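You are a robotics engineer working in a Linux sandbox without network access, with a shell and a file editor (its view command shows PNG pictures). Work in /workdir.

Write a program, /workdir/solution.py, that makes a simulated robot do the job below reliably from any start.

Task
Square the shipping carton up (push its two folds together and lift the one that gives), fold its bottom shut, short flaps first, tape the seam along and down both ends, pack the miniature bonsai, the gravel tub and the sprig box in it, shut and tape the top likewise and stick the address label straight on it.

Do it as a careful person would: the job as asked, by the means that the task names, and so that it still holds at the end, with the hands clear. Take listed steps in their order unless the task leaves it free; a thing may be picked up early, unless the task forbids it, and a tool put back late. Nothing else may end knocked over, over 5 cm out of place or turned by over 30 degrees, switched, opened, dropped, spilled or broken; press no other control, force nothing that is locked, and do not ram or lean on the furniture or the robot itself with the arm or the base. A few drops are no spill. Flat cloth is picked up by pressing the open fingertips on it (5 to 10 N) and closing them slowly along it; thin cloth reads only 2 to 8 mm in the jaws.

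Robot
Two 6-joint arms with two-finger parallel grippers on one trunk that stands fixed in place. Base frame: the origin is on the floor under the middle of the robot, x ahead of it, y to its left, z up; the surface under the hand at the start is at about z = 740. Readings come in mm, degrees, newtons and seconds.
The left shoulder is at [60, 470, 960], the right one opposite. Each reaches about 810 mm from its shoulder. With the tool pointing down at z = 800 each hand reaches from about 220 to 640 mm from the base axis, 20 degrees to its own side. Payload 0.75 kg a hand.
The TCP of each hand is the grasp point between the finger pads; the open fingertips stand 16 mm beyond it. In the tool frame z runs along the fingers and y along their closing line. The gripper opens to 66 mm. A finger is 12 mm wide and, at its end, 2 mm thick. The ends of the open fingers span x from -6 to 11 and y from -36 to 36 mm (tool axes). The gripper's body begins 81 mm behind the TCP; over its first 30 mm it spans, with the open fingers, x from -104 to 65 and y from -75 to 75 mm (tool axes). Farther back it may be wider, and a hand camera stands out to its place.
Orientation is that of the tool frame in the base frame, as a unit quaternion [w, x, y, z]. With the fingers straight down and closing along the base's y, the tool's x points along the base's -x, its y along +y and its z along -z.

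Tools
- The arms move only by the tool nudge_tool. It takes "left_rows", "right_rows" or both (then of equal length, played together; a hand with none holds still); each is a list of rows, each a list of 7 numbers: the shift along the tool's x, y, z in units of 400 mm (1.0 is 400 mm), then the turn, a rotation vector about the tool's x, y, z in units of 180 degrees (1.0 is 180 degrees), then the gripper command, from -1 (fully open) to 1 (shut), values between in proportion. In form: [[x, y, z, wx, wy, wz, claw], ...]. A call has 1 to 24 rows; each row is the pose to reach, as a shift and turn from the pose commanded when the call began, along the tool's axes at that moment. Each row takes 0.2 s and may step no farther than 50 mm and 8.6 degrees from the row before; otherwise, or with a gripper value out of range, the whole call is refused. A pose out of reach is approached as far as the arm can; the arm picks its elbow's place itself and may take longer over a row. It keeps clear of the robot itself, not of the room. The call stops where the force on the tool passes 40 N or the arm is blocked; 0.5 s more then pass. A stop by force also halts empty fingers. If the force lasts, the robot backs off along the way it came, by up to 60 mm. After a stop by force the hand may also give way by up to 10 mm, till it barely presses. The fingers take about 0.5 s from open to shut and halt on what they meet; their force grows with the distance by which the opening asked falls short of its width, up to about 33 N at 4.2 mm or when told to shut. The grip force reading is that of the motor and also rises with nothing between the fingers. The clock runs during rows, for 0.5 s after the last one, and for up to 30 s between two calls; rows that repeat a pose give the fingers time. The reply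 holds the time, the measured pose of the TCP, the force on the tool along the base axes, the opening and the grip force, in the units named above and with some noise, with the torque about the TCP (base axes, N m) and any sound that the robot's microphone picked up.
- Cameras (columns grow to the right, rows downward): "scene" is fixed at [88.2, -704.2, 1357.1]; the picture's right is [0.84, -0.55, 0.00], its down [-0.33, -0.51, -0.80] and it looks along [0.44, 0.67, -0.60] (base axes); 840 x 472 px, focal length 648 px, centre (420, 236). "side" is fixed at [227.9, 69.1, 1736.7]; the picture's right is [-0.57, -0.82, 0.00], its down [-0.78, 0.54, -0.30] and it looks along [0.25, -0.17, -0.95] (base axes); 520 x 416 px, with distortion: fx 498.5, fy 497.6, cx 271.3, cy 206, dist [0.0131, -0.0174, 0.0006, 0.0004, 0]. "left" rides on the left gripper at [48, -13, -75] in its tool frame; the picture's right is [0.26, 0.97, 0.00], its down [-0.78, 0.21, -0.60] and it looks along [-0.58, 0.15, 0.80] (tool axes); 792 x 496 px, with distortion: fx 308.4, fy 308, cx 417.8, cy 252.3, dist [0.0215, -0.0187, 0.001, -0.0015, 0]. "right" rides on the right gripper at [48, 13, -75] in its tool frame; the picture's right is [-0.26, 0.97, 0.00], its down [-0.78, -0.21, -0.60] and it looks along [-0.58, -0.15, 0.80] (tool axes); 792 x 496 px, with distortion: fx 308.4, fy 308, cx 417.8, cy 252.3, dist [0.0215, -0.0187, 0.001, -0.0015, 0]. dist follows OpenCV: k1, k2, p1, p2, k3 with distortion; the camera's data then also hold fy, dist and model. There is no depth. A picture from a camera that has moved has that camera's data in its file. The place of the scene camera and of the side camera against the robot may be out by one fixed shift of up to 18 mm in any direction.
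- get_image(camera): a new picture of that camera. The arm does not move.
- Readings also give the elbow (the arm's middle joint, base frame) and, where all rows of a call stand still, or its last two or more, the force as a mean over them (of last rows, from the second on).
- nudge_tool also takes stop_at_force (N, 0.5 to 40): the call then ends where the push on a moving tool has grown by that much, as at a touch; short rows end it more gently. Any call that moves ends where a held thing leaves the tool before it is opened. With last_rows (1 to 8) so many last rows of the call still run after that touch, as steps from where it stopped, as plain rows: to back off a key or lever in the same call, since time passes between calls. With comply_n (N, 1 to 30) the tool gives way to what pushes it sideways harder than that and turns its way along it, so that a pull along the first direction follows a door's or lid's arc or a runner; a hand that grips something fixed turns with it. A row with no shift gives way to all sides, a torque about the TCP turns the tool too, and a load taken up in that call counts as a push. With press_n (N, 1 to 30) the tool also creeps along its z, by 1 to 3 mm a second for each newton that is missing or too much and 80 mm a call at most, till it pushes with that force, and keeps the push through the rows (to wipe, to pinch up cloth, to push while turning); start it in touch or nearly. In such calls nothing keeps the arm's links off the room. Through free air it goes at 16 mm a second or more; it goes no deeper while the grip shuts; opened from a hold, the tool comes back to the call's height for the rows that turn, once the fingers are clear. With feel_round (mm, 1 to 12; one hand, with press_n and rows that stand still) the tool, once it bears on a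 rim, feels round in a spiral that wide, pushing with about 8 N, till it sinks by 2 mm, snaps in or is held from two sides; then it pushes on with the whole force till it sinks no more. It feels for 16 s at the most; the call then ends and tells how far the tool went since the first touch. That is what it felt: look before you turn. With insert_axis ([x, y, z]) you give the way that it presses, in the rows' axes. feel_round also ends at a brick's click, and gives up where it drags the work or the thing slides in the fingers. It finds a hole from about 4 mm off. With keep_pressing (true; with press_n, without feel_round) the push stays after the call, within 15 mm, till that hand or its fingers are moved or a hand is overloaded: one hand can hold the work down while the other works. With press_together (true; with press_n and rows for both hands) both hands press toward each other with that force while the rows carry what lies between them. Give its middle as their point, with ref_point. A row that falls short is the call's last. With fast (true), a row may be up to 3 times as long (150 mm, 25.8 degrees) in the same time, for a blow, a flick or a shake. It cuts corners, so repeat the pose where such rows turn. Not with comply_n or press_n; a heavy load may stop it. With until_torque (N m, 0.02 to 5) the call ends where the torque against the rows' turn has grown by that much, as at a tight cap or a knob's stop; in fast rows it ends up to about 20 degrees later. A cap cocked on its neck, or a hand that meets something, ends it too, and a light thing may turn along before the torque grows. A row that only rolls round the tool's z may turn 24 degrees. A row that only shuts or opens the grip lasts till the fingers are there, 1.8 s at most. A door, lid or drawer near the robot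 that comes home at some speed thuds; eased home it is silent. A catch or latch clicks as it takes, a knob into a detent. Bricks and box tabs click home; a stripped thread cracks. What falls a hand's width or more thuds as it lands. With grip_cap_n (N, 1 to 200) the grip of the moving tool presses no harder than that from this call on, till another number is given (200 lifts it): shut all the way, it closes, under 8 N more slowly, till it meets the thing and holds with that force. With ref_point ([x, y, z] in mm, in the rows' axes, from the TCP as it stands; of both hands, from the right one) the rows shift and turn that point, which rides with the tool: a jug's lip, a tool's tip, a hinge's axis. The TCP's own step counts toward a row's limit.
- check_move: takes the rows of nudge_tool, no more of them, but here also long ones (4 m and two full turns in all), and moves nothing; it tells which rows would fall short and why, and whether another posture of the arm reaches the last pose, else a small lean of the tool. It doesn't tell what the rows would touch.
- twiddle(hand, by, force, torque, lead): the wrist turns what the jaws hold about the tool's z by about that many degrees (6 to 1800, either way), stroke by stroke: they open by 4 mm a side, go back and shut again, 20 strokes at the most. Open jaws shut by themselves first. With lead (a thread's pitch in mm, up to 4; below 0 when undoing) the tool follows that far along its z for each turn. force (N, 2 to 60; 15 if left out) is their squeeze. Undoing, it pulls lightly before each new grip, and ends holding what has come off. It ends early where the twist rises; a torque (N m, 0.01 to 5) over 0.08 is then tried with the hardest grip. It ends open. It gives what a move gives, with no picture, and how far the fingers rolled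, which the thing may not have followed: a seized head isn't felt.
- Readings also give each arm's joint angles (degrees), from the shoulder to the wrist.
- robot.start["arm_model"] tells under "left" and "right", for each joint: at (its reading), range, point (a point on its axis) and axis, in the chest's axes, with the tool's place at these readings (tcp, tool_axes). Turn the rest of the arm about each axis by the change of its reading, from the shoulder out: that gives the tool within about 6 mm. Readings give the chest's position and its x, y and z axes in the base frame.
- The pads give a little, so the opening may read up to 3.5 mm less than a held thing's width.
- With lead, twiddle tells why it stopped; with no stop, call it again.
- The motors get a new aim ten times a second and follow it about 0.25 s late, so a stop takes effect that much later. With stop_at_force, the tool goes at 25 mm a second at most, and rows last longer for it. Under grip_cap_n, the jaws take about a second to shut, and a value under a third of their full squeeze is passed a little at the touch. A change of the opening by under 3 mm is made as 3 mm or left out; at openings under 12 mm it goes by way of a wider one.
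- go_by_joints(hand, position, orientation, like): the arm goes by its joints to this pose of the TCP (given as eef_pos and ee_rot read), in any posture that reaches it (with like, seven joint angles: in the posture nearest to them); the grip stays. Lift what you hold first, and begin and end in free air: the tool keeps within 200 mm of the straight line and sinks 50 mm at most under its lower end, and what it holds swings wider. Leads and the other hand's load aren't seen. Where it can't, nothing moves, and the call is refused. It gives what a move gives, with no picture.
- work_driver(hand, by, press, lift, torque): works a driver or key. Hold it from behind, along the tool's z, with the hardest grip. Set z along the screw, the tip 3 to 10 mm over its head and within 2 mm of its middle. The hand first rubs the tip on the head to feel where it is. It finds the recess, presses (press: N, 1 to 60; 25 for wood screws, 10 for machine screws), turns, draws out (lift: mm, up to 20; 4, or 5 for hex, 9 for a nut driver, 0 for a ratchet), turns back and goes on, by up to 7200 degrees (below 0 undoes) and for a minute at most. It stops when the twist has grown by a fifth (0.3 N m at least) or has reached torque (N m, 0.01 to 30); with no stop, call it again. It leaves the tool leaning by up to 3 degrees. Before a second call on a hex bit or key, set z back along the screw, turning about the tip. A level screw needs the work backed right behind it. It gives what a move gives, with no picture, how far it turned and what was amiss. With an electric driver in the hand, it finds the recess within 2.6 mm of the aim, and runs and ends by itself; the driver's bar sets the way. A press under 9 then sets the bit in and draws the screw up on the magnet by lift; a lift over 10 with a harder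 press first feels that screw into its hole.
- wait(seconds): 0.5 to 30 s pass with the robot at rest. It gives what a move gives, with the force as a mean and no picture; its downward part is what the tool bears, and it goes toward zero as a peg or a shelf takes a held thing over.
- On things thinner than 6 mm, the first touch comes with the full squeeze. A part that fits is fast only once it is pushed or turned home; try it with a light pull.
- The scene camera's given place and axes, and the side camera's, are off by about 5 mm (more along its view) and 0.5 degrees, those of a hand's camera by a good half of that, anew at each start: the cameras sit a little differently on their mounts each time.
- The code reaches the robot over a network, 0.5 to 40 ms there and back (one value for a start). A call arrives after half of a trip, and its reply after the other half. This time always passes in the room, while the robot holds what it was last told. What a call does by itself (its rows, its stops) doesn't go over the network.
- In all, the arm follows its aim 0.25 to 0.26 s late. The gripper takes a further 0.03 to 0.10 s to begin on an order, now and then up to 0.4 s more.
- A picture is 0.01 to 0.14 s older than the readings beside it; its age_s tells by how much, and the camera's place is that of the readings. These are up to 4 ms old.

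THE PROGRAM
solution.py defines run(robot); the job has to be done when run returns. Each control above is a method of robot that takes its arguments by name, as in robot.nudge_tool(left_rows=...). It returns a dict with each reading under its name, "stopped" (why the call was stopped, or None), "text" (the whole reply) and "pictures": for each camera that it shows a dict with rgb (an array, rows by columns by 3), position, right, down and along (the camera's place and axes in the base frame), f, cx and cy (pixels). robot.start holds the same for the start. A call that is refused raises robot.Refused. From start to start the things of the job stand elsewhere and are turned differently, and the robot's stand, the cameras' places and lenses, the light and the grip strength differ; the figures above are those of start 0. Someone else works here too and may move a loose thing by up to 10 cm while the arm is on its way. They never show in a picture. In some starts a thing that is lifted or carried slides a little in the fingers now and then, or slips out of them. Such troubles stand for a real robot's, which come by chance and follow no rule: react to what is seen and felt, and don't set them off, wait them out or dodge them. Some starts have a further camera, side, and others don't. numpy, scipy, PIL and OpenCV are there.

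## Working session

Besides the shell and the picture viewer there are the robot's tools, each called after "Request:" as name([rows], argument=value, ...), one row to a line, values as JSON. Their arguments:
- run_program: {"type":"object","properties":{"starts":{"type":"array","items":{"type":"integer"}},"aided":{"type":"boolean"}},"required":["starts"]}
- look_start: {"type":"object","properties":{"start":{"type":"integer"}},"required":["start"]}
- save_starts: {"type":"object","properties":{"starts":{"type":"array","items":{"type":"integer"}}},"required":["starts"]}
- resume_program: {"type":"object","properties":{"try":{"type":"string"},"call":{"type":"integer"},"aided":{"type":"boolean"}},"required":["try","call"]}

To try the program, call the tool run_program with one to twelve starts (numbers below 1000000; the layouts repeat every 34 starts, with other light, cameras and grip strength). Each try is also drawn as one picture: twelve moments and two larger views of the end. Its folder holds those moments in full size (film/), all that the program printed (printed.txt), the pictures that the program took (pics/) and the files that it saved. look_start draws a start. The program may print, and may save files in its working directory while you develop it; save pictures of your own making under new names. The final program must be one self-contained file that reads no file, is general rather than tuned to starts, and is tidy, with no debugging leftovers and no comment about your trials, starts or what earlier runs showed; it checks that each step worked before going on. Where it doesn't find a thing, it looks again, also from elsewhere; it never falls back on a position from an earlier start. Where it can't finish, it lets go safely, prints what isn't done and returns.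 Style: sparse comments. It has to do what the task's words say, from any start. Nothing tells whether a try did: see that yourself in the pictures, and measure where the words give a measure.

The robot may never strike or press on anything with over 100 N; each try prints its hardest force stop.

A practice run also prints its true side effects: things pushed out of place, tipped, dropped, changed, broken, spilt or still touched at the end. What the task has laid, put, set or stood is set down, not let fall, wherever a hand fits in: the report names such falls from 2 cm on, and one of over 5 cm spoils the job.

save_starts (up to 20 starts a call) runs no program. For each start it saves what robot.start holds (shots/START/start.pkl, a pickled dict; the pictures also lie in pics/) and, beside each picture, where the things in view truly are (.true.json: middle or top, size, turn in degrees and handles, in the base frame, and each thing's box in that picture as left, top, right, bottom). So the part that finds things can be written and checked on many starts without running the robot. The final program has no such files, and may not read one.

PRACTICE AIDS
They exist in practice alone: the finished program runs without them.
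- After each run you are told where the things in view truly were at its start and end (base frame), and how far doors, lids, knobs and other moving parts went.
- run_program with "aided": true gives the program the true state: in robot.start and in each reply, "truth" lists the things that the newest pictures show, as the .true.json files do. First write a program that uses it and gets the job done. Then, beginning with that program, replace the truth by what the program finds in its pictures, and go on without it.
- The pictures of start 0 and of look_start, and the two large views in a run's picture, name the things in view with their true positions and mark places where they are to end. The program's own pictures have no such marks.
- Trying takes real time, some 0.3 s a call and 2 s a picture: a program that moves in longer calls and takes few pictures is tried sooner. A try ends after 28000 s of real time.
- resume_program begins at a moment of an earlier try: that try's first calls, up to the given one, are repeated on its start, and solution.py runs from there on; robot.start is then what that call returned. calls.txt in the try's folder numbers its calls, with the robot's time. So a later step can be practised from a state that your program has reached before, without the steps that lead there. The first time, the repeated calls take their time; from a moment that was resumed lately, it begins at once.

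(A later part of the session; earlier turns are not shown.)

```bash
cd /workdir && wc -c src/*.py && cat src/a_kin.py src/b_rig.py
```

```text
  6750 src/a_kin.py
 11996 src/b_rig.py
 17499 src/c_see.py
 11632 src/d_find.py
  4661 src/e_plan.py
  7804 src/f_clear.py
  8325 src/g_flaps.py
  8560 src/h_square.py
  8903 src/i_tape.py
  2908 src/j_turn.py
  5155 src/k_pack.py
  3707 src/l_label.py
  3765 src/y_run.py
101665 total
"""Builds, packs, tapes and labels a shipping carton with two arms. Millimetres, degrees and newtons throughout."""
from contextlib import suppress
from copy import copy
from itertools import product, takewhile

import cv2
import numpy as np
from scipy.spatial.transform import Rotation

HANDS=('left','right')
SIDE={'left':-1,'right':1}
OTHER={'left':'right','right':'left'}
TABLE=740.
UP=np.array([0,0,1.])
Q_LOW=np.array([-175,-104,2,-175,-105,-175.])
Q_HIGH=np.array([175,70,155,175,126,175.])
STIFFNESS=np.array([72,160,136,100,60,20.])
FLANGE_TO_TOOL=np.array([[0,0,1.],[0,1,0],[-1,0,0]])
WRIST=199.6
TIP=16.
norm=np.linalg.norm

class Trouble(Exception):
    """A step did not go as planned."""

#: Geometry and kinematics
def sin(deg): return np.sin(np.radians(deg))
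def cos(deg): return np.cos(np.radians(deg))
def rx(deg): c,s=cos(deg),sin(deg); return np.array([[1,0,0],[0,c,-s],[0,s,c]])
def ry(deg): c,s=cos(deg),sin(deg); return np.array([[c,0,s],[0,1,0],[-s,0,c]])
def rz(deg): c,s=cos(deg),sin(deg); return np.array([[c,-s,0],[s,c,0],[0,0,1]])
def spin(vector): return Rotation.from_rotvec(vector,degrees=True).as_matrix()
def spin_of(R): return Rotation.from_matrix(R).as_rotvec(degrees=True)
def wrap(deg,period=360): return (deg+period/2)%period-period/2
def unit(v): return np.asarray(v,float)/norm(v,axis=-1,keepdims=True)
def level(head): return np.array([cos(head),sin(head),0.])
def bearing(v): return np.degrees(np.arctan2(v[1],v[0]))
def cross(a,b): return a[...,[1,2,0]]*b[...,[2,0,1]]-a[...,[2,0,1]]*b[...,[1,2,0]]
def frame(z,y):
    z=unit(z); y=unit(y-z*(y@z))
    return np.stack([cross(y,z),y,z],1)
def orient(head,down,roll=0.):
    """Tool orientation; at roll 0 the fingers close level and the camera is underneath."""
    return rz(head)@ry(down)@FLANGE_TO_TOOL@rz(roll)
def by_tip(point,R): return point-R[:,2]*TIP,R
def shoulder(hand): return np.array([60,-470.*SIDE[hand],960])
def chain(hand,q):
    """TCP, tool axes, and a point on and the direction of each joint axis."""
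    s=SIDE[hand]; base=shoulder(hand); waist=rz(s*q[0]); upper=waist@ry(q[1]); fore=upper@ry(q[2]-90)
    elbow=base+upper@[60,0,300]; wrist=elbow+fore[:,0]*300; flange=fore@rx(s*q[3])@ry(q[4])
    axes=np.array([s*UP,upper[:,1],upper[:,1],s*fore[:,0],flange[:,1],s*flange[:,0]])
    return wrist+flange[:,0]*WRIST,flange@rx(s*q[5])@FLANGE_TO_TOOL,np.array([base,base,elbow,wrist,wrist,wrist]),axes
def fk(hand,q): return chain(hand,q)[:2]
def mounted(hand,error,p,R): M=spin(error[3:]); return shoulder(hand)+M@(p-shoulder(hand))+error[:3],M@R
def chains(hand,Q):
    """Elbows, wrists, TCPs and tool axes of many postures at once."""
    s=SIDE[hand]
    def about(axis,deg): return Rotation.from_rotvec(deg[:,None]*np.eye(3)[axis],degrees=True).as_matrix()
    upper=about(2,s*Q[:,0])@about(1,Q[:,1]); fore=upper@about(1,Q[:,2]-90)
    elbow=shoulder(hand)+upper@[60,0,300]; wrist=elbow+fore[...,0]*300
    flange=fore@about(0,s*Q[:,3])@about(1,Q[:,4])@about(0,s*Q[:,5])
    return elbow,wrist,wrist+flange[...,0]*WRIST,flange@FLANGE_TO_TOOL
def ik(hand,p,R,near=None):
    s=SIDE[hand]; wrist=p-R[:,2]*WRIST-shoulder(hand); r=np.hypot(*wrist[:2]); span=norm(wrist); upper=np.hypot(60,300)
    if not 60<span<upper+299: return None
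    lean=np.arctan2(r,wrist[2])-np.arccos((upper**2+span**2-300**2)/(2*upper*span))
    pitch=np.degrees(np.arctan2(upper*np.cos(lean)-wrist[2],r-upper*np.sin(lean)))
    q2=np.degrees(lean-np.arctan2(60,300)); M=(rz(bearing(wrist))@ry(pitch)).T@R@FLANGE_TO_TOOL.T
    hand_angles=np.degrees([s*np.arctan2(M[1,0],-M[2,0]),np.arccos(np.clip(M[0,0],-1,1)),s*np.arctan2(M[0,1],M[0,2])])
    q=np.array([s*bearing(wrist),q2,pitch-q2+90,*hand_angles])
    if near is None: return q
    options=np.array([q,flipped(q)]); options[:,3::2]=near[3::2]+wrap(options[:,3::2]-near[3::2])
    return options[np.abs(options-near).sum(1).argmin()]
def flipped(q): return np.array([*q[:3],wrap(q[3]+180),-q[4],wrap(q[5]+180)])
def jacobian(hand,q):
    p,_,points,axes=chain(hand,q)
    return np.vstack([cross(axes,p-points).T/1000,axes.T])
def slack(hand,q):
    """How far each joint sags under the arm's weight, and how far friction makes it trail."""
    p,_,points,axes=chain(hand,q); base,elbow,wrist=points[1:4]; load=np.zeros(6)
    for mass,centre,n in((.8,base+.68*(elbow-base),2),(.75,elbow+.6*(wrist-elbow),3),(.95,(wrist+p)/2,6)):
        load[:n]+=(cross(centre-points[:n],-UP*mass*.00981)*axes[:n]).sum(1)
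    return load*[0,.135,.15,.3,.15,0],np.array([.21,.2+.05*abs(load[1]),.42,.1,.1,.22])
def hand_balls(hand,gap):
    """Spheres (x, y, z, radius) that cover the gripper, in tool axes."""
    fingers=[(0,s*(gap/2+y),z,r) for s in(-1,1) for y,z,r in((1,12,6),(4,0,11),(8,-18,17),(12,-40,24),(12,-62,26))]
    rail=[(x,y,-85,18) for x in(-17,17) for y in(-60,-30,0,30,60)]
    body=[(-5,0,-115,42),(0,0,-160,42),(0,0,-200,45),(-90,0,-113,35),(-55,0,-110,25),(50,13*SIDE[hand],-85,25)]
    return np.array(fingers+rail+body,float)
def arm_balls(hand,Q,gap,load=()):
    elbow,wrist,p,R=chains(hand,np.atleast_2d(Q)); balls=np.vstack([hand_balls(hand,gap),*load]); t=np.linspace(0,.85,5)[:,None]
    centres=[p[:,None]+balls[:,:3]@R.transpose(0,2,1),elbow[:,None]+(wrist-elbow)[:,None]*t,shoulder(hand)+(elbow-shoulder(hand))[:,None]*t[2:]]
    return np.concatenate(centres,1),np.r_[balls[:,3],[40]*5,[50]*3]
def spare(hand,Q):
    """Least room to the joint limits, the wrist's singularity, full stretch and the robot's trunk."""
    Q=np.atleast_2d(Q); centres,radii=arm_balls(hand,Q,66); stretch=norm(chains(hand,Q)[1]-shoulder(hand),axis=1).max()
    trunk=(np.maximum(centres[...,0]-174,centres[...,2]-846)-radii).min()+6
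    lean=np.abs(Q[:,4:5])*np.c_[cos(Q[:,3]),sin(Q[:,3])]; bend=norm(np.linspace(lean,np.vstack([lean[1:],lean[-1]]),6),axis=-1)
    return min((Q-Q_LOW).min(),(Q_HIGH-Q).min(),bend.min()-10,(592-stretch)*.7,trunk)
def postures(hand,path):
    """The better of the two wrist branches along a path of poses: its spare room and joint angles."""
    Q=[ik(hand,p,R) for p,R,*_ in path]
    if any(q is None for q in Q): return -99,None
    Q=np.unwrap(Q,period=360,axis=0); other=(Q-Q[0])*[1,1,1,1,-1,1]+flipped(Q[0])
    return max(((spare(hand,x),x) for x in(Q,other)),key=lambda option:min(option[0],20)+3*(option[1][0,4]>0))
def block(origin,head,*spans):
    """An obstacle made of boxes, each given by its least and greatest corner."""
    low,high=np.array(spans,float).transpose(1,0,2)
    return np.array(origin,float),rz(head),(low+high)/2,(high-low)/2
def block_gap(thing,points):
    origin,R,centres,halves=thing; beyond=np.abs(((points-origin)@R)[...,None,:]-centres)-halves
    return (norm(np.maximum(beyond,0),axis=-1)+np.minimum(beyond.max(-1),0)).min(-1)

#: Moving the soft arms
class Arm:
    """One arm: what it was told, what it should reach, and the errors of its joints, its camera and its stand."""
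    def __init__(self,hand,reading):
        self.hand=hand; self.error=np.zeros(18); self.gap=66.; self.hold(None); self.taken_at=None
        self.update(reading); self.forget(); camera=reading['pictures'][hand]; p,R=self.read
        self.lens=(R.T@(np.array(camera['position'])-p),R.T@camera_axes(camera))
    def update(self,reading):
        w,x,y,z=reading[self.hand+'_ee_rot']
        self.read=(np.array(reading[self.hand+'_eef_pos'],float),Rotation.from_quat([x,y,z,w]).as_matrix())
        self.angles=self.refined(np.delete(reading[self.hand+'_joint angles'],2),*self.read)
        self.opening=reading[self.hand+'_opening']; self.force=np.array(reading[self.hand+'_force'],float)
    def refined(self,q,p,R):
        """Joint readings sharpened by the finer reading of the tool's pose."""
        rough,axes=fk(self.hand,q); J=jacobian(self.hand,q); J[:3]*=5
        error=np.r_[(p-rough)/200,np.radians(spin_of(R@axes.T))]
        return q+np.degrees(np.linalg.solve(J.T@J+.01*np.eye(6),J.T@error))
    def forget(self):
        self.told=self.read; self.lost=True; self.goal=None; self.bias=np.zeros(6); self.way=np.zeros(6); self.exert()
    def hold(self,name,*load): self.held,self.load=name,load
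    def exert(self,force=(0,0,0),torque=(0,0,0)): self.wrench=np.r_[force,torque].astype(float)
    @property
    def q(self): return self.angles+self.error[:6]
    @property
    def pose(self): return mounted(self.hand,self.error[12:],*fk(self.hand,self.q))
    @property
    def aim(self): return self.goal or self.pose
    @property
    def miss(self): return self.pose[0]-self.aim[0]
    def give(self,direction):
        """Millimetres that the tool yields for each newton along a direction."""
        lever=direction@jacobian(self.hand,self.q)[:3]
        return 1000*(lever*lever/STIFFNESS).sum()
    def solved(self,p,R,near): return ik(self.hand,*mounted(self.hand,-self.error[12:],p,R),near)
    def reaches(self,pose):
        q=self.solved(*pose[:2],self.q)
        return q is not None and abs(q[4])>=8 and (q>Q_LOW).all() and (q<Q_HIGH).all()
    def line(self,p,R=None,gap=None,step=40.):
        p0,R0=self.aim; turn=np.zeros(3) if R is None else spin_of(R0.T@R)
        n=int(max(1,np.ceil(norm(p-p0)/step),np.ceil(norm(turn)/7)))
        return [(p0+(p-p0)*k/n,R0@spin(turn*k/n),gap) for k in range(1,n+1)]
    def toward(self,p,R=None,step=40.): return list(takewhile(self.reaches,self.line(p,R,step=step))) or[self.aim]
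    def commands(self,path):
        """Poses to ask for so that the tool truly follows the path and exerts its wrench."""
        q=moved=self.q; out=[]
        for p,R,*gap in path:
            q=self.solved(p,R,q)
            if q is None or abs(q[4])<6 or (q<Q_LOW-6).any() or (q>Q_HIGH+6).any(): raise Trouble(f'the {self.hand} hand cannot reach {np.round(p)}')
            sag,friction=slack(self.hand,q); going=np.abs(q-moved)>.06
            self.way=np.where(going,np.sign(q-moved),self.way*.7); moved=np.where(going,q,moved)
            strain=np.degrees(jacobian(self.hand,q).T@self.wrench/STIFFNESS)
            asked=np.clip(q-self.error[:6]-sag+friction*self.way+self.bias+strain,Q_LOW+.3,Q_HIGH-.3)
            out.append((*fk(self.hand,asked),gap[0] if gap else None))
        self.goal=tuple(path[-1][:2])
        return out

class Rig:
    """Both arms, the cameras and the things that the arms must keep clear of."""
    def __init__(self,robot):
        self.robot=robot; self.arms={hand:Arm(hand,robot.start) for hand in HANDS}
        self.things={}; self.places={}; self.packed=[]; self.carton=self.gun=self.gun_home=None; self.gun_out=self.label_laid=False; self.edge=self.ground=None; self.heard=''; self.scene_error=np.zeros(6); self.tints={}
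    def __getitem__(self,hand): return self.arms[hand]
    def call(self,control,**arguments):
        try: reply=getattr(self.robot,control)(**arguments)
        except self.robot.Refused as refusal: raise Trouble(f'{control} was refused: {refusal}')
        for arm in self.arms.values(): arm.update(reply)
        self.heard+=' '+(reply.get('heard') or '')
        return reply
    def wait(self,seconds): self.call('wait',seconds=seconds)
    def play(self,paths,**options):
        """Runs a path of (position, orientation, finger gap) for one hand or both together."""
        n=max(map(len,paths.values())); asked={h:self[h].commands(path+path[-1:]*(n-len(path))) for h,path in paths.items()}
        rows={h:[] for h in paths}; last={h:self[h].told for h in paths}
        for k in range(n):
            steps={h:(asked[h][k][0]-last[h][0],spin_of(last[h][1].T@asked[h][k][1])) for h in paths}
            m=int(max(max(norm(shift)/49,norm(turn)/8.4) for shift,turn in steps.values()))+1
            for h,(shift,turn) in steps.items():
                rows[h]+=[(last[h][0]+shift*j/m,last[h][1]@spin(turn*j/m),asked[h][k][2]) for j in range(1,m+1)]; last[h]=asked[h][k]
        n=len(rows[h])
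        for batch in np.array_split(np.arange(n),(n+23)//24):
            arguments={}
            for h in paths:
                arm=self[h]; p0,R0=arm.told; arguments[h+'_rows']=[]
                for p,R,gap in(rows[h][k] for k in batch):
                    arm.gap=arm.gap if gap is None else gap
                    row=(*((p-p0)@R0/400),*(spin_of(R0.T@R)/180),np.clip(1-arm.gap/33,-1,1))
                    arguments[h+'_rows'].append([float(value) for value in row])
                arm.told=(p,R)
            reply=self.call('nudge_tool',**arguments,**options)
            why=reply['stopped'] or next((line for line in reply['text'].split('\n') if 'out of reach' in line),None)
            if why:
                for h in HANDS:
                    if h in paths or h in why: self[h].forget()
                    if h in why and 'left the tool' in why: self.lose(h)
                raise Trouble(why)
    def lose(self,hand):
        """Notes that a thing has slipped out of a hand, and about where."""
        arm=self[hand]
        if arm.held in self.places and arm.held not in self.things: self.places[arm.held]=np.r_[arm.pose[0][:2],self.places[arm.held][2]]
        arm.hold(None); arm.gap=66.
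    def move(self,hand,p,R=None,gap=None,step=40.): self.play({hand:self[hand].line(p,R,gap,step)})
    def shift(self,hand,by,gap=None,step=40.): self.move(hand,self[hand].aim[0]+by,None,gap,step)
    def move_both(self,poses,step=40.): self.play({h:self[h].line(*pose,step=step) for h,pose in poses.items()})
    def withdraw(self,step=25.,**shifts):
        """Takes the push off hands and shifts them, each as far as it can go."""
        for hand in shifts: self[hand].exert()
        self.play({h:self[h].toward(self[h].aim[0]+by,step=step) for h,by in shifts.items()})
    def grip(self,hands,gap,rows=4,force=200): self.play({h:[(*self[h].aim,gap)]*rows for h in hands},grip_cap_n=force)
    def settle(self,*hands,tolerance=1.,tries=4,most=1.5):
        """Trims the joints' aim until the tools stand where they should."""
        for _ in range(tries):
            off=[self[h] for h in hands if norm(self[h].miss)>tolerance]
            if not off: break
            for arm in off: arm.bias=np.clip(arm.bias+.85*(arm.solved(*arm.aim,arm.q)-arm.q),-most,most)
            self.play({arm.hand:[arm.aim] for arm in off})
    def hop(self,hand,q):
        """Goes by the joints, which also makes the commanded pose known again."""
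        arm=self[hand]; asked=np.clip(q-arm.error[:6]-slack(hand,q)[0],Q_LOW+.3,Q_HIGH-.3); p,R=fk(hand,asked); x,y,z,w=Rotation.from_matrix(R).as_quat().tolist()
        self.call('go_by_joints',hand=hand,position=p.tolist(),orientation=[w,x,y,z],like=np.insert(asked,2,0).tolist())
        arm.told=(p,R); arm.goal=mounted(hand,arm.error[12:],*fk(hand,q)); arm.lost=False
    def clearance(self,hand,Q,gap=None,skip=(),alone=False):
        """Distance from the arm to the table, the trunk, the known things and the other arm, for each posture."""
        arm,other=self[hand],self[OTHER[hand]]; centres,radii=arm_balls(hand,Q,arm.gap if gap is None else gap,arm.load)
        gaps=[block_gap(thing,centres) for name,thing in self.things.items() if name not in skip]
        gaps.append(np.maximum(centres[...,0]-174,centres[...,2]-846)+8+30*alone)
        gaps.append(np.maximum(norm(centres[...,:2]-shoulder(hand)[:2],axis=-1)-105,centres[...,2]-1020)+999*(np.arange(len(radii))>=len(radii)-8))
        if 'table' not in skip: gaps.append(centres[...,2]-TABLE)
        if not alone:
            (others,),sizes=arm_balls(other.hand,other.q,other.gap,other.load)
            squares=(centres**2).sum(-1)[...,None]-2*centres@others.T+(others**2).sum(-1)
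            gaps.append((np.sqrt(np.maximum(squares,0))-sizes).min(-1)-10)
        return (np.min(gaps,0)-radii).min(1)
    def rate(self,hand,path,gap=0,skip=('carton','table'),enough=15):
        """How comfortably a hand can follow a path; below zero it cannot."""
        room,Q=postures(hand,path)
        return room if Q is None else min(room,self.clearance(hand,Q,gap,skip,True).min(),enough)
    def route(self,hand,start,end,gap,room=25.):
        """A way through joint space, found with two random trees."""
        ends=self.clearance(hand,np.array([start,end]),gap)-3; rng=np.random.default_rng(1)
        def span(a,b): return norm((a-b)*[8,8,6,3,4,1.5],axis=-1)
        def free(a,b):
            Q=np.linspace(a,b,int(span(a,b)/22)+2); needed=np.minimum(ends[0]+room/250*span(Q,start),ends[1]+room/250*span(Q,end))
            return (self.clearance(hand,Q,gap)>=np.minimum(room,needed)).all()
        if free(start,end): return [start,end]
        low=[-60,-80,22,-170,min(16,start[4],end[4]),-170]; trees=([[start]],[[end]])
        for k in range(1500):
            scatter=rng.normal(size=6)*[8,12,12,20,15,20]*rng.uniform(.3,1.5+k/200)
            q=np.clip(start+(end-start)*rng.choice([0,1,rng.random()])+scatter,low,Q_HIGH-8); joined=[]
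            for tree in trees:
                branch=min(tree,key=lambda way:span(way[-1],q))
                if free(branch[-1],q): tree.append(branch+[q]); joined.append(branch)
            if len(joined)==2: break
        else:
            if room>8: return self.route(hand,start,end,gap,room-20)
            raise Trouble(f'there is no free way for the {hand} hand')
        way=joined[0]+[q]+joined[1][::-1]
        for _ in range(25):
            i,j=sorted(rng.choice(len(way)-1,2,replace=False)); a,b=(way[n]+(way[n+1]-way[n])*rng.random() for n in(i,j))
            if free(a,b): way=way[:i+1]+[a,b]+way[j+1:]
        return way
    def travel(self,hand,pose,gap=None,then=()):
        """Goes round all known things to a pose, in the posture that suits the path which follows."""
        arm=self[hand]; room,Q=postures(hand,[pose,*then]); gap=None if arm.held else gap
        if room<-4: raise Trouble(f'the {hand} hand cannot reach {np.round(pose[0])}')
        if arm.lost: self.hop(hand,arm.q)
        way=self.route(hand,arm.q,Q[0],max(arm.gap,gap or 0)); Q=np.vstack([np.linspace(a,b,30) for a,b in zip(way,way[1:])])
        p,R=chains(hand,Q)[2:]; turns=np.degrees(Rotation.from_matrix(R[:-1].transpose(0,2,1)@R[1:]).magnitude())
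        cost=np.r_[0,np.cumsum(np.max([norm(np.diff(p,axis=0),axis=1)/40,turns/7.2,np.abs(np.diff(Q,axis=0)).max(1)/11],0)+1e-9)]
        marks=np.linspace(0,cost[-1],int(cost[-1])+2)[1:]; rows=[]; side=np.sign(arm.q[4]); arm.bias=np.zeros(6); arm.exert()
        for q in np.stack([np.interp(marks,cost,joint) for joint in Q.T],1):
            if q[4]*side>=9: rows.append((*fk(hand,q),gap)); continue
            if rows: self.play({hand:rows})
            self.hop(hand,q); rows=[]; side=np.sign(q[4])*(abs(q[4])>=9)
        self.play({hand:rows or [(*pose[:2],gap)]})
    def look(self,*cameras): return [View(self,name,self.robot.get_image(camera=name)['pictures'][name]) for name in cameras]
```

```bash
cd /workdir && cat src/c_see.py
```

```text
#: Seeing
def camera_axes(picture):
    u,_,v=np.linalg.svd(np.array([picture['right'],picture['down'],picture['along']],float).T)
    return u@v
def ramp(x,low,high): return np.clip((x-low)/(high-low),0,1)
def colour_is(kind,colours):
    """How well balanced colours (log red/green, log green/blue, log brightness) suit a kind of surface."""
    a,b,light=np.moveaxis(colours,-1,0)
    if kind=='table': return ramp(-a,.12,.22)*ramp(-np.abs(b),-.3,-.2)
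    if kind=='solid': return 1-colour_is('table',colours)
    if kind=='card': return ramp(a+b,.16,.3)*ramp(a,-.02,.06)*ramp(b-.4*a,-.1,0)
    if kind=='red': return ramp(a,.4,.6)*ramp(-np.abs(b),-.45,-.33)
    if kind=='green': return ramp(-a,.15,.3)*ramp(b,.22,.4)
    if kind=='purple': return np.maximum(ramp(a,0,.12)*ramp(-b,.12,.28),ramp(np.minimum(a,-b),.01,.04)*ramp(light,.05,.2)*ramp(-a,-.35,-.25))
    if kind=='white': return ramp(-np.hypot(a,b),-.24,-.14)*ramp(light,-.1,.15)
    return ramp(-np.hypot(a,b),-.26,-.16)*ramp(-light,.35,.6)

class View:
    """A picture with balanced colours, the true place of its camera and the arms as they stood."""
    def __init__(self,rig,name,picture):
        self.name=name; self.screens=(); self.given=(np.array(picture['position'],float),camera_axes(picture))
        self.focal=np.array([picture['f'],picture.get('fy',picture['f'])]); self.centre=np.array([picture['cx'],picture['cy']])-.5
        self.dist=np.array(picture.get('dist',[0]*5),float); self.rgb=cv2.GaussianBlur(picture['rgb'].astype(np.float32),(0,0),.7)
        balls=[arm_balls(arm.hand,arm.q,arm.opening) for arm in rig.arms.values()]
        self.balls=np.vstack([np.c_[centres[0],radii] for centres,radii in balls])
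        if name=='scene': self.place(rig.scene_error)
        else:
            arm=rig[name]; self.lens=arm.lens; R=self.given[1]@arm.lens[1].T
            self.angles=arm.refined(arm.angles,self.given[0]-R@arm.lens[0],R); self.place(arm.error)
        self.balls=self.balls[norm(self.balls[:,:3]-self.p,axis=1)>self.balls[:,3]+12]
        self.balance(rig.tints)
    def balance(self,tints):
        """Takes out the camera's colour cast and exposure by the look of the table."""
        logs=np.log(self.rgb+8); self.colours=np.dstack([logs[...,0]-logs[...,1],logs[...,1]-logs[...,2],logs.mean(2)])
        points=patch(320,700,-500,440,TABLE,12)[None]; uv=self.pixels(points); colours=self.sample(self.colours,uv)
        teal=self.shows(points)&(colours[...,0]<-.18)&(np.abs(colours[...,1])<.25)&(colours[...,2]>4)
        unclipped=colours[teal&(self.sample(self.rgb,uv).max(2)<235)]; count,tint=tints.get(self.name,(40,np.zeros(2)))
        if len(unclipped)>max(count,.6*teal.sum()): tint=np.median(unclipped[:,:2],0)-[-.36,.03]; tints[self.name]=(len(unclipped),tint)
        self.colours-=np.float32([*tint,np.median(colours[teal][:,2]) if teal.sum()>30 else 5])
    def place(self,error):
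        if self.name=='scene': self.p,self.R=self.given[0]+error[:3],spin(error[3:])@self.given[1]
        else:
            p,R=mounted(self.name,error[12:],*fk(self.name,self.angles+error[:6])); self.p,self.R=p+R@(self.lens[0]+error[6:9]),R@spin(error[9:12])@self.lens[1]
    def pixels(self,points):
        local=(points-self.p)@self.R; x,y=np.moveaxis(np.clip(local[...,:2]/np.maximum(local[...,2:],1),-4,4),-1,0)
        k=self.dist; r2=np.minimum(x*x+y*y,3.2); radial=1+r2*(k[0]+r2*(k[1]+r2*k[4]))
        bent=[x*radial+2*k[2]*x*y+k[3]*(r2+2*x*x),y*radial+k[2]*(r2+2*y*y)+2*k[3]*x*y]
        return np.stack(bent,-1)*self.focal+self.centre
    def shows(self,points):
        """Whether points lie within the picture and not behind an arm or a screen."""
        uv=self.pixels(points); rays=points-self.p; depth=norm(rays,axis=-1,keepdims=True); to_balls=self.balls[:,:3]-self.p; along=rays@to_balls.T/depth
        hidden=((to_balls**2).sum(1)-along**2<self.balls[:,3]**2)&(along>0)&(along<depth+self.balls[:,3])
        shown=(rays@self.R[:,2]>15)&(uv>3).all(-1)&(uv<np.array(self.rgb.shape[1::-1])-4).all(-1)&~hidden.any(-1)
        for planes in self.screens: shown[shown]=entry(self.p,rays[shown],planes)>.97
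        return shown
    def over_table(self,points):
        """Whether points surely have the table as their background."""
        rays=points-self.p; x,y,_=(self.p+rays*(TABLE-self.p[2])/np.minimum(rays[:,2:],-1e-6)).T
        return (x>330)&(x<900)&(y>-650)&(y<390)
    def past(self,carton):
        """This view, for things that the carton may hide."""
        view=copy(self); view.screens=[faces(board) for _,board in carton.parts()] if carton else()
        return view
    def sample(self,image,uv): return cv2.remap(image,uv.astype(np.float32),None,cv2.INTER_LINEAR,borderMode=cv2.BORDER_REPLICATE)
    def votes(self,kind,points):
        """+1 where a grid of points shows that kind of surface, -1 where it shows another, 0 where it is hidden."""
        colours=self.sample(self.colours,self.pixels(points)); known=self.shows(points)*(1 if kind=='dark' else 1-colour_is('dark',colours))
        return (2*colour_is(kind,colours)-1)*known,known

def slab(corner,a,b,c): ring=corner+np.array([a*0,a,a+b,b]); return np.array([ring,ring+c])
def brick(low,high): low=np.array(low,float); return slab(low,*np.diag(high-low))
def drum(x,y,z0,z1,r0,r1=None,n=20):
    angles=np.arange(n)*360/n
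    return np.array([np.c_[x+r*cos(angles),y+r*sin(angles),np.full(n,z)] for z,r in((z0,r0),(z1,r1 or r0))])
def bar(x0,x1,y,z,half_width,half_height,radius):
    angles=np.arange(15,360,30); ring=np.c_[cos(angles),sin(angles)]; ring=np.sign(ring)*(np.array([half_width,half_height])-radius)+radius*ring+(y,z)
    return np.array([np.c_[np.full(12,x),ring] for x in(x0,x1)])
def placed(parts,p,R): return [(kind,prism@R.T+p) for kind,prism in parts]
def faces(prism):
    """Outward normals and offsets of a prism's sides and two caps."""
    ring=prism[0]; cap=cross(ring[1]-ring[0],ring[2]-ring[1]); points=np.vstack([ring,prism[:,0]])
    normals=unit(np.vstack([cross(np.roll(ring,-1,0)-ring,prism[1]-ring),cap,cap]))
    normals*=np.sign(((points-prism.mean((0,1)))*normals).sum(1))[:,None]
    return normals,(normals*points).sum(1)
def entry(eye,rays,planes):
    """Where along each ray a convex body begins; infinite if the ray misses it."""
    slope=rays@planes[0].T+1e-9; t=(planes[1]-planes[0]@eye)/slope
    near,far=np.where(slope<0,t,0).max(1),np.where(slope>0,t,np.inf).min(1)
    return np.where(near<far,near,np.inf)
def corners(parts): return np.vstack([prism.reshape(-1,3) for _,prism in parts])
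def outline(view,parts,step):
    """Points on the visible outline of the parts, as weights on their corners, with outward directions and kinds."""
    points=corners(parts); planes=[faces(prism) for _,prism in parts]; rows=[]; first=0
    for number,(kind,prism) in enumerate(parts):
        n=prism.shape[1]; front=planes[number][0]@view.p>planes[number][1]
        for i in range(n if kind else 0):
            j=(i+1)%n
            for a,b,face in((i,j,n),(n+i,n+j,n+1),(j,n+j,j)):
                if front[i]!=front[face]:
                    count=int(norm(points[first+a]-points[first+b])/step+.5); rows+=[(first+a,first+b,(k+.5)/count,number) for k in range(count)]
        first+=2*n
    a,b,t,owner=np.array(rows).reshape(-1,4).T; a,b,owner=a.astype(int),b.astype(int),owner.astype(int); index=np.arange(len(t))
    weights=np.zeros((len(t),len(points))); weights[index,a]=1-t; weights[index,b]=t
    on=weights@points; rays=on-view.p; along=unit(points[b]-points[a]); out=unit(cross(along,rays))
    out*=np.sign(((on-np.array([prism.mean((0,1)) for _,prism in parts])[owner])*out).sum(1))[:,None]
    margin=out*norm(rays,axis=1,keepdims=True)*4/view.focal[0]; kinds=np.array([kind for kind,_ in parts])[owner]; keep=view.shows(on)&view.shows(on+margin)
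    probes=np.vstack([rays+margin*t for t in(.12,.5,1)])
    for (kind,_),body in zip(parts,planes):
        keep&=entry(view.p,probes,body).reshape(3,-1).min(0)>np.where((kinds==kind)|(kinds=='solid'),9,1)
    uv=view.pixels(on); normal=unit((view.pixels(on+along)-uv)[:,::-1]*[1,-1]+1e-9)
    normal*=np.sign(((view.pixels(on+out)-uv)*normal).sum(1))[:,None]
    return weights[keep],uv[keep],normal[keep],kinds[keep]
def edges(view,parts,reach,step):
    """Where the picture shows the parts' outline, searched up to reach pixels to either side."""
    weights,uv,normal,kinds=outline(view,parts,step)
    if not len(uv): return weights,uv,normal,0
    offsets=np.arange(-reach-4,reach+4.1,.5); line=uv[:,None]+normal[:,None]*offsets[:,None]; colours=view.sample(view.colours,line); rgb=view.sample(view.rgb,line)
    inside=np.zeros(line.shape[:2]); dark=colour_is('dark',colours)*np.isin(kinds,('card','solid'))[:,None]
    for kind in set(kinds): inside[kinds==kind]=colour_is(kind,colours[kinds==kind])
    inside*=1-dark; outside=(1-inside)*(1-dark); slope=norm(rgb[:,9:-7]-rgb[:,7:-9],axis=2)
    gate=np.maximum(inside[:,3:-13],inside[:,:-16])*np.minimum(outside[:,13:-3],outside[:,16:])
    peak=np.pad((slope[:,1:-1]>=slope[:,:-2])&(slope[:,1:-1]>=slope[:,2:]),((0,0),(1,1)))
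    score=peak*(gate>.4)*(slope>4)*np.sqrt(slope)*gate/(1+(offsets[8:-8]/reach)**2); k=score.argmax(1); found=score.max(1)>0
    before,at,after=(slope[np.arange(len(k)),np.clip(k+i,0,slope.shape[1]-1)] for i in(-1,0,1))
    shift=offsets[8:-8][k]+.25*(before-after)/np.minimum(before-2*at+after,-1e-6)
    vague=(dark.max(1)>.5)|(inside[:,-6:].mean(1)>.5)&~view.over_table(weights@corners(parts))
    return weights[found],(uv+normal*shift[:,None])[found],normal[found],(found|~vague).sum()
def solve(errors,x,guess,spread,scale,groups=None):
    """Robust least squares near a guess. Each group of errors may share a small shift of its picture."""
    J=np.stack([(errors(x+step)-errors(x-step))*5 for step in np.eye(len(x))*.1],1); e=errors(x); prior=1/np.asarray(spread,float)**2; start=x-guess
    if groups is not None: J=np.c_[J,groups]; prior=np.r_[prior,[1.5]*groups.shape[1]]; start=np.r_[start,np.zeros(groups.shape[1])]
    step=np.zeros(len(prior))
    for width in scale*np.array([3,2,1.4,1,1,1]):
        weight=.25/(1+((e+J@step)/width)**2)**2; H=J.T@(J*weight[:,None])+np.diag(prior)
        step=-np.linalg.solve(H,J.T@(weight*e)+prior*start)
    return x+step[:len(x)],e+J@step,np.sqrt(np.diag(np.linalg.inv(H)))[:len(x)]
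def fit(views,shape,guess,spread,reaches=(24,12,6,4),step=7.):
    """Fits the numbers of a shape to its outline. Returns them, the share of outline confirmed, and their uncertainty."""
    x=guess=np.array(guess,float)
    for reach in reaches:
        seen=[edges(view,shape(x),reach,step) for view in views]; total=sum(s[3] for s in seen)
        if sum(len(s[1]) for s in seen)<10: return guess,0.,np.array(spread,float)
        def errors(x):
            points=corners(shape(x))
            return np.concatenate([((view.pixels(weights@points)-uv)*normal).sum(1) for view,(weights,uv,normal,_) in zip(views,seen)])
        groups=np.vstack([np.kron(np.eye(len(views))[k],s[2]) for k,s in enumerate(seen)])
        x,left,doubt=solve(errors,x,guess,spread,max(1.5,reach/3),groups)
    close=np.concatenate([np.maximum(2,1.8*view.focal[0]/norm(s[0]@corners(shape(x))-view.p,axis=1)) for view,s in zip(views,seen)])
    return x,(np.abs(left)<close).sum()/total,doubt
def search(views,marks,low,high,heads,cell=5.,taken=()):
    """Best place and heading on the table for marks (kind, points on the thing), with the share of votes for it."""
    size=int(max(np.hypot(*points[:,:2].T).max() for _,points in marks)/cell)+1
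    X,Y=np.meshgrid(*(np.arange(a-size*cell,b+(size+1)*cell,cell) for a,b in zip(low,high))); layers=[]
    for kind,points in marks:
        heights=np.round(points[:,2]/6)*6
        for z in set(heights):
            votes,known=np.sum([view.votes(kind,np.dstack([X,Y,X*0+TABLE+z])) for view in views],0)
            layers.append(((votes/(known+.5)).astype(np.float32),points[heights==z]))
    best=(-np.inf,None); barred=sum(block_gap(thing,np.dstack([X,Y,X*0+TABLE+9])[size:-size,size:-size])<10 for thing in taken)
    for head in heads:
        score=-1e4*barred
        for votes,points in layers:
            kernel=np.zeros((2*size+1,)*2,np.float32); i,j=(np.round(points@rz(head).T/cell).astype(int)+size).T[:2]; np.add.at(kernel,(j,i),1)
            score=score+cv2.matchTemplate(votes,kernel,cv2.TM_CCORR)
        j,i=np.unravel_index(score.argmax(),score.shape); share=score[j,i]/sum(len(points) for _,points in marks)
        if share>best[0]: best=(share,np.array([low[0]+i*cell,low[1]+j*cell,head]))
    return best[::-1]
def patch(x0,x1,y0,y1,z,step=10):
    return np.array([(x,y,z) for x in np.linspace(x0,x1,int((x1-x0)/step)+1) for y in np.linspace(y0,y1,int((y1-y0)/step)+1)],float)

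FLAPS=('left','right','front','back')
class Carton:
    """The carton's state. u runs along the seam, v across it and z along the tube; the flaps at +z are the ones worked on."""
    BOARD,FLAP,TOP=3.5,76.3,57.2
    def __init__(self,x,y,head,shear=90.,lying=False,closed_below=False):
        self.x,self.y,self.head,self.shear,self.lying,self.closed_below=x,y,head,shear,lying,closed_below
        self.left=self.right=self.front=self.back=0.
    def but(self,**changes): other=copy(self); vars(other).update(changes); return other
    def toward(self,goal,t): return self.but(**{key:getattr(self,key)*(1-t)+getattr(goal,key)*t for key in('x','y','head','shear')})
    @property
    def d(self): return level(self.head)
    @property
    def v(self): return level(self.head+90)
    @property
    def mid(self): return np.array([self.x,self.y,TABLE+(self.TOP if self.closed_below else 131.5)])
    def at(self,u,v,z):
        """A point from the standing carton's middle, or from the table under the lying carton's lower wall."""
        return np.array([self.x,self.y,TABLE if self.lying else self.mid[2]])+self.d*u+self.v*v+UP*z
    def wall(self,name):
        """Middle, outward and lengthwise direction, length and hinge height of a wall of the standing carton."""
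        slant=level(self.head+self.shear); sign=-1 if name in('left','front') else 1
        if name in('left','right'): middle,out,along,length,hinge=self.d*110,level(self.head+self.shear-90),slant,150,51.8
        else: middle,out,along,length,hinge=slant*75,self.v,self.d,220,55.7
        return self.mid+sign*(middle+out*self.BOARD/2),sign*out,along,length,hinge
    def flap(self,name,angle,radius,off=0.,along=0.):
        middle,out,way,_,hinge=self.wall(name)
        return middle+UP*hinge+radius*(UP*cos(angle)-out*sin(angle))+off*(out*cos(angle)+UP*sin(angle))+way*along
    def parts(self):
        boards=[]
        for name in FLAPS:
            middle,out,along,length,hinge=self.wall(name); width=length-(7 if length<200 else 5)
            boards.append(slab(middle-along*length/2-out*self.BOARD/2-UP*hinge,along*length,UP*2*hinge,out*self.BOARD))
            for up,angle in((UP,getattr(self,name)),(-UP,90*self.closed_below)):
                way,thick=up*cos(angle)-out*sin(angle),(out*cos(angle)+up*sin(angle))*self.BOARD
                boards.append(slab(middle+up*hinge-along*width/2-thick/2,along*width,way*self.FLAP,thick))
        boards=np.array(boards)
        if self.lying: boards=(boards-self.mid)@spin(self.d*90).T+self.at(75*cos(self.shear),0,self.BOARD+75*sin(self.shear))
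        return [('card',board) for board in boards]
    def block(self):
        points=corners(self.parts()); local=(points-points.mean(0))@rz(self.head)
        return block(points.mean(0),self.head,(local.min(0),local.max(0)))
    def marks(self):
        t=np.array(list(product((.08,.36,.64,.92),repeat=2))); boards=[board.mean(0) for _,board in self.but(x=0,y=0,head=0).parts()]
        return [('card',np.vstack([b[0]+t[:,:1]*(b[1]-b[0])+t[:,1:]*(b[3]-b[0]) for b in boards])-UP*TABLE)]
    def fitted(self,views,reaches,spreads):
        def state(x): return self.but(**dict(zip(spreads,x)))
        x,share,doubt=fit(views,lambda x:state(x).parts(),[getattr(self,key) for key in spreads],list(spreads.values()),reaches)
        return state(x),share,max(doubt[0],doubt[1],2*doubt[2])
    def support(self,views):
        """How much more of the outline is found than missed."""
        parts=self.parts()
        return sum(2*len(found)-expected for _,found,_,expected in(edges(view,parts,5,7.) for view in views))
    def matched(self,views,loose=(),place=25,shear=3):
        """The state that the views show, the share of its outline confirmed and its uncertainty. Only loose flaps may have moved."""
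        spreads={'x':place,'y':place,'head':place/3,'shear':shear}; state=self.fitted(views,(24,12,6),spreads)[0]
        for name in loose:
            change=max((change for change in range(-110,111,5) if -35<getattr(self,name)+change<96),key=lambda change:state.but(**{name:getattr(self,name)+change}).support(views)-abs(change)**.5*1.5)
            state=state.but(**{name:getattr(self,name)+change})
        state,share,doubt=state.fitted(views,(8,5,4),{**spreads,**dict.fromkeys(FLAPS*(not self.lying),2)})
        return state.but(**{name:getattr(self,name) for name in FLAPS if name not in loose}),share,doubt
    def settled(self): return self.but(**dict.fromkeys(FLAPS,90)) if self.front+self.back>155 else self
    def sought(self,views,reach):
        middle=np.array([self.x,self.y]); (x,y,head),_=search(views,self.marks(),middle-reach,middle+reach,self.head+np.arange(-45,46,5),8)
        return self.but(x=x,y=y,head=head)
```

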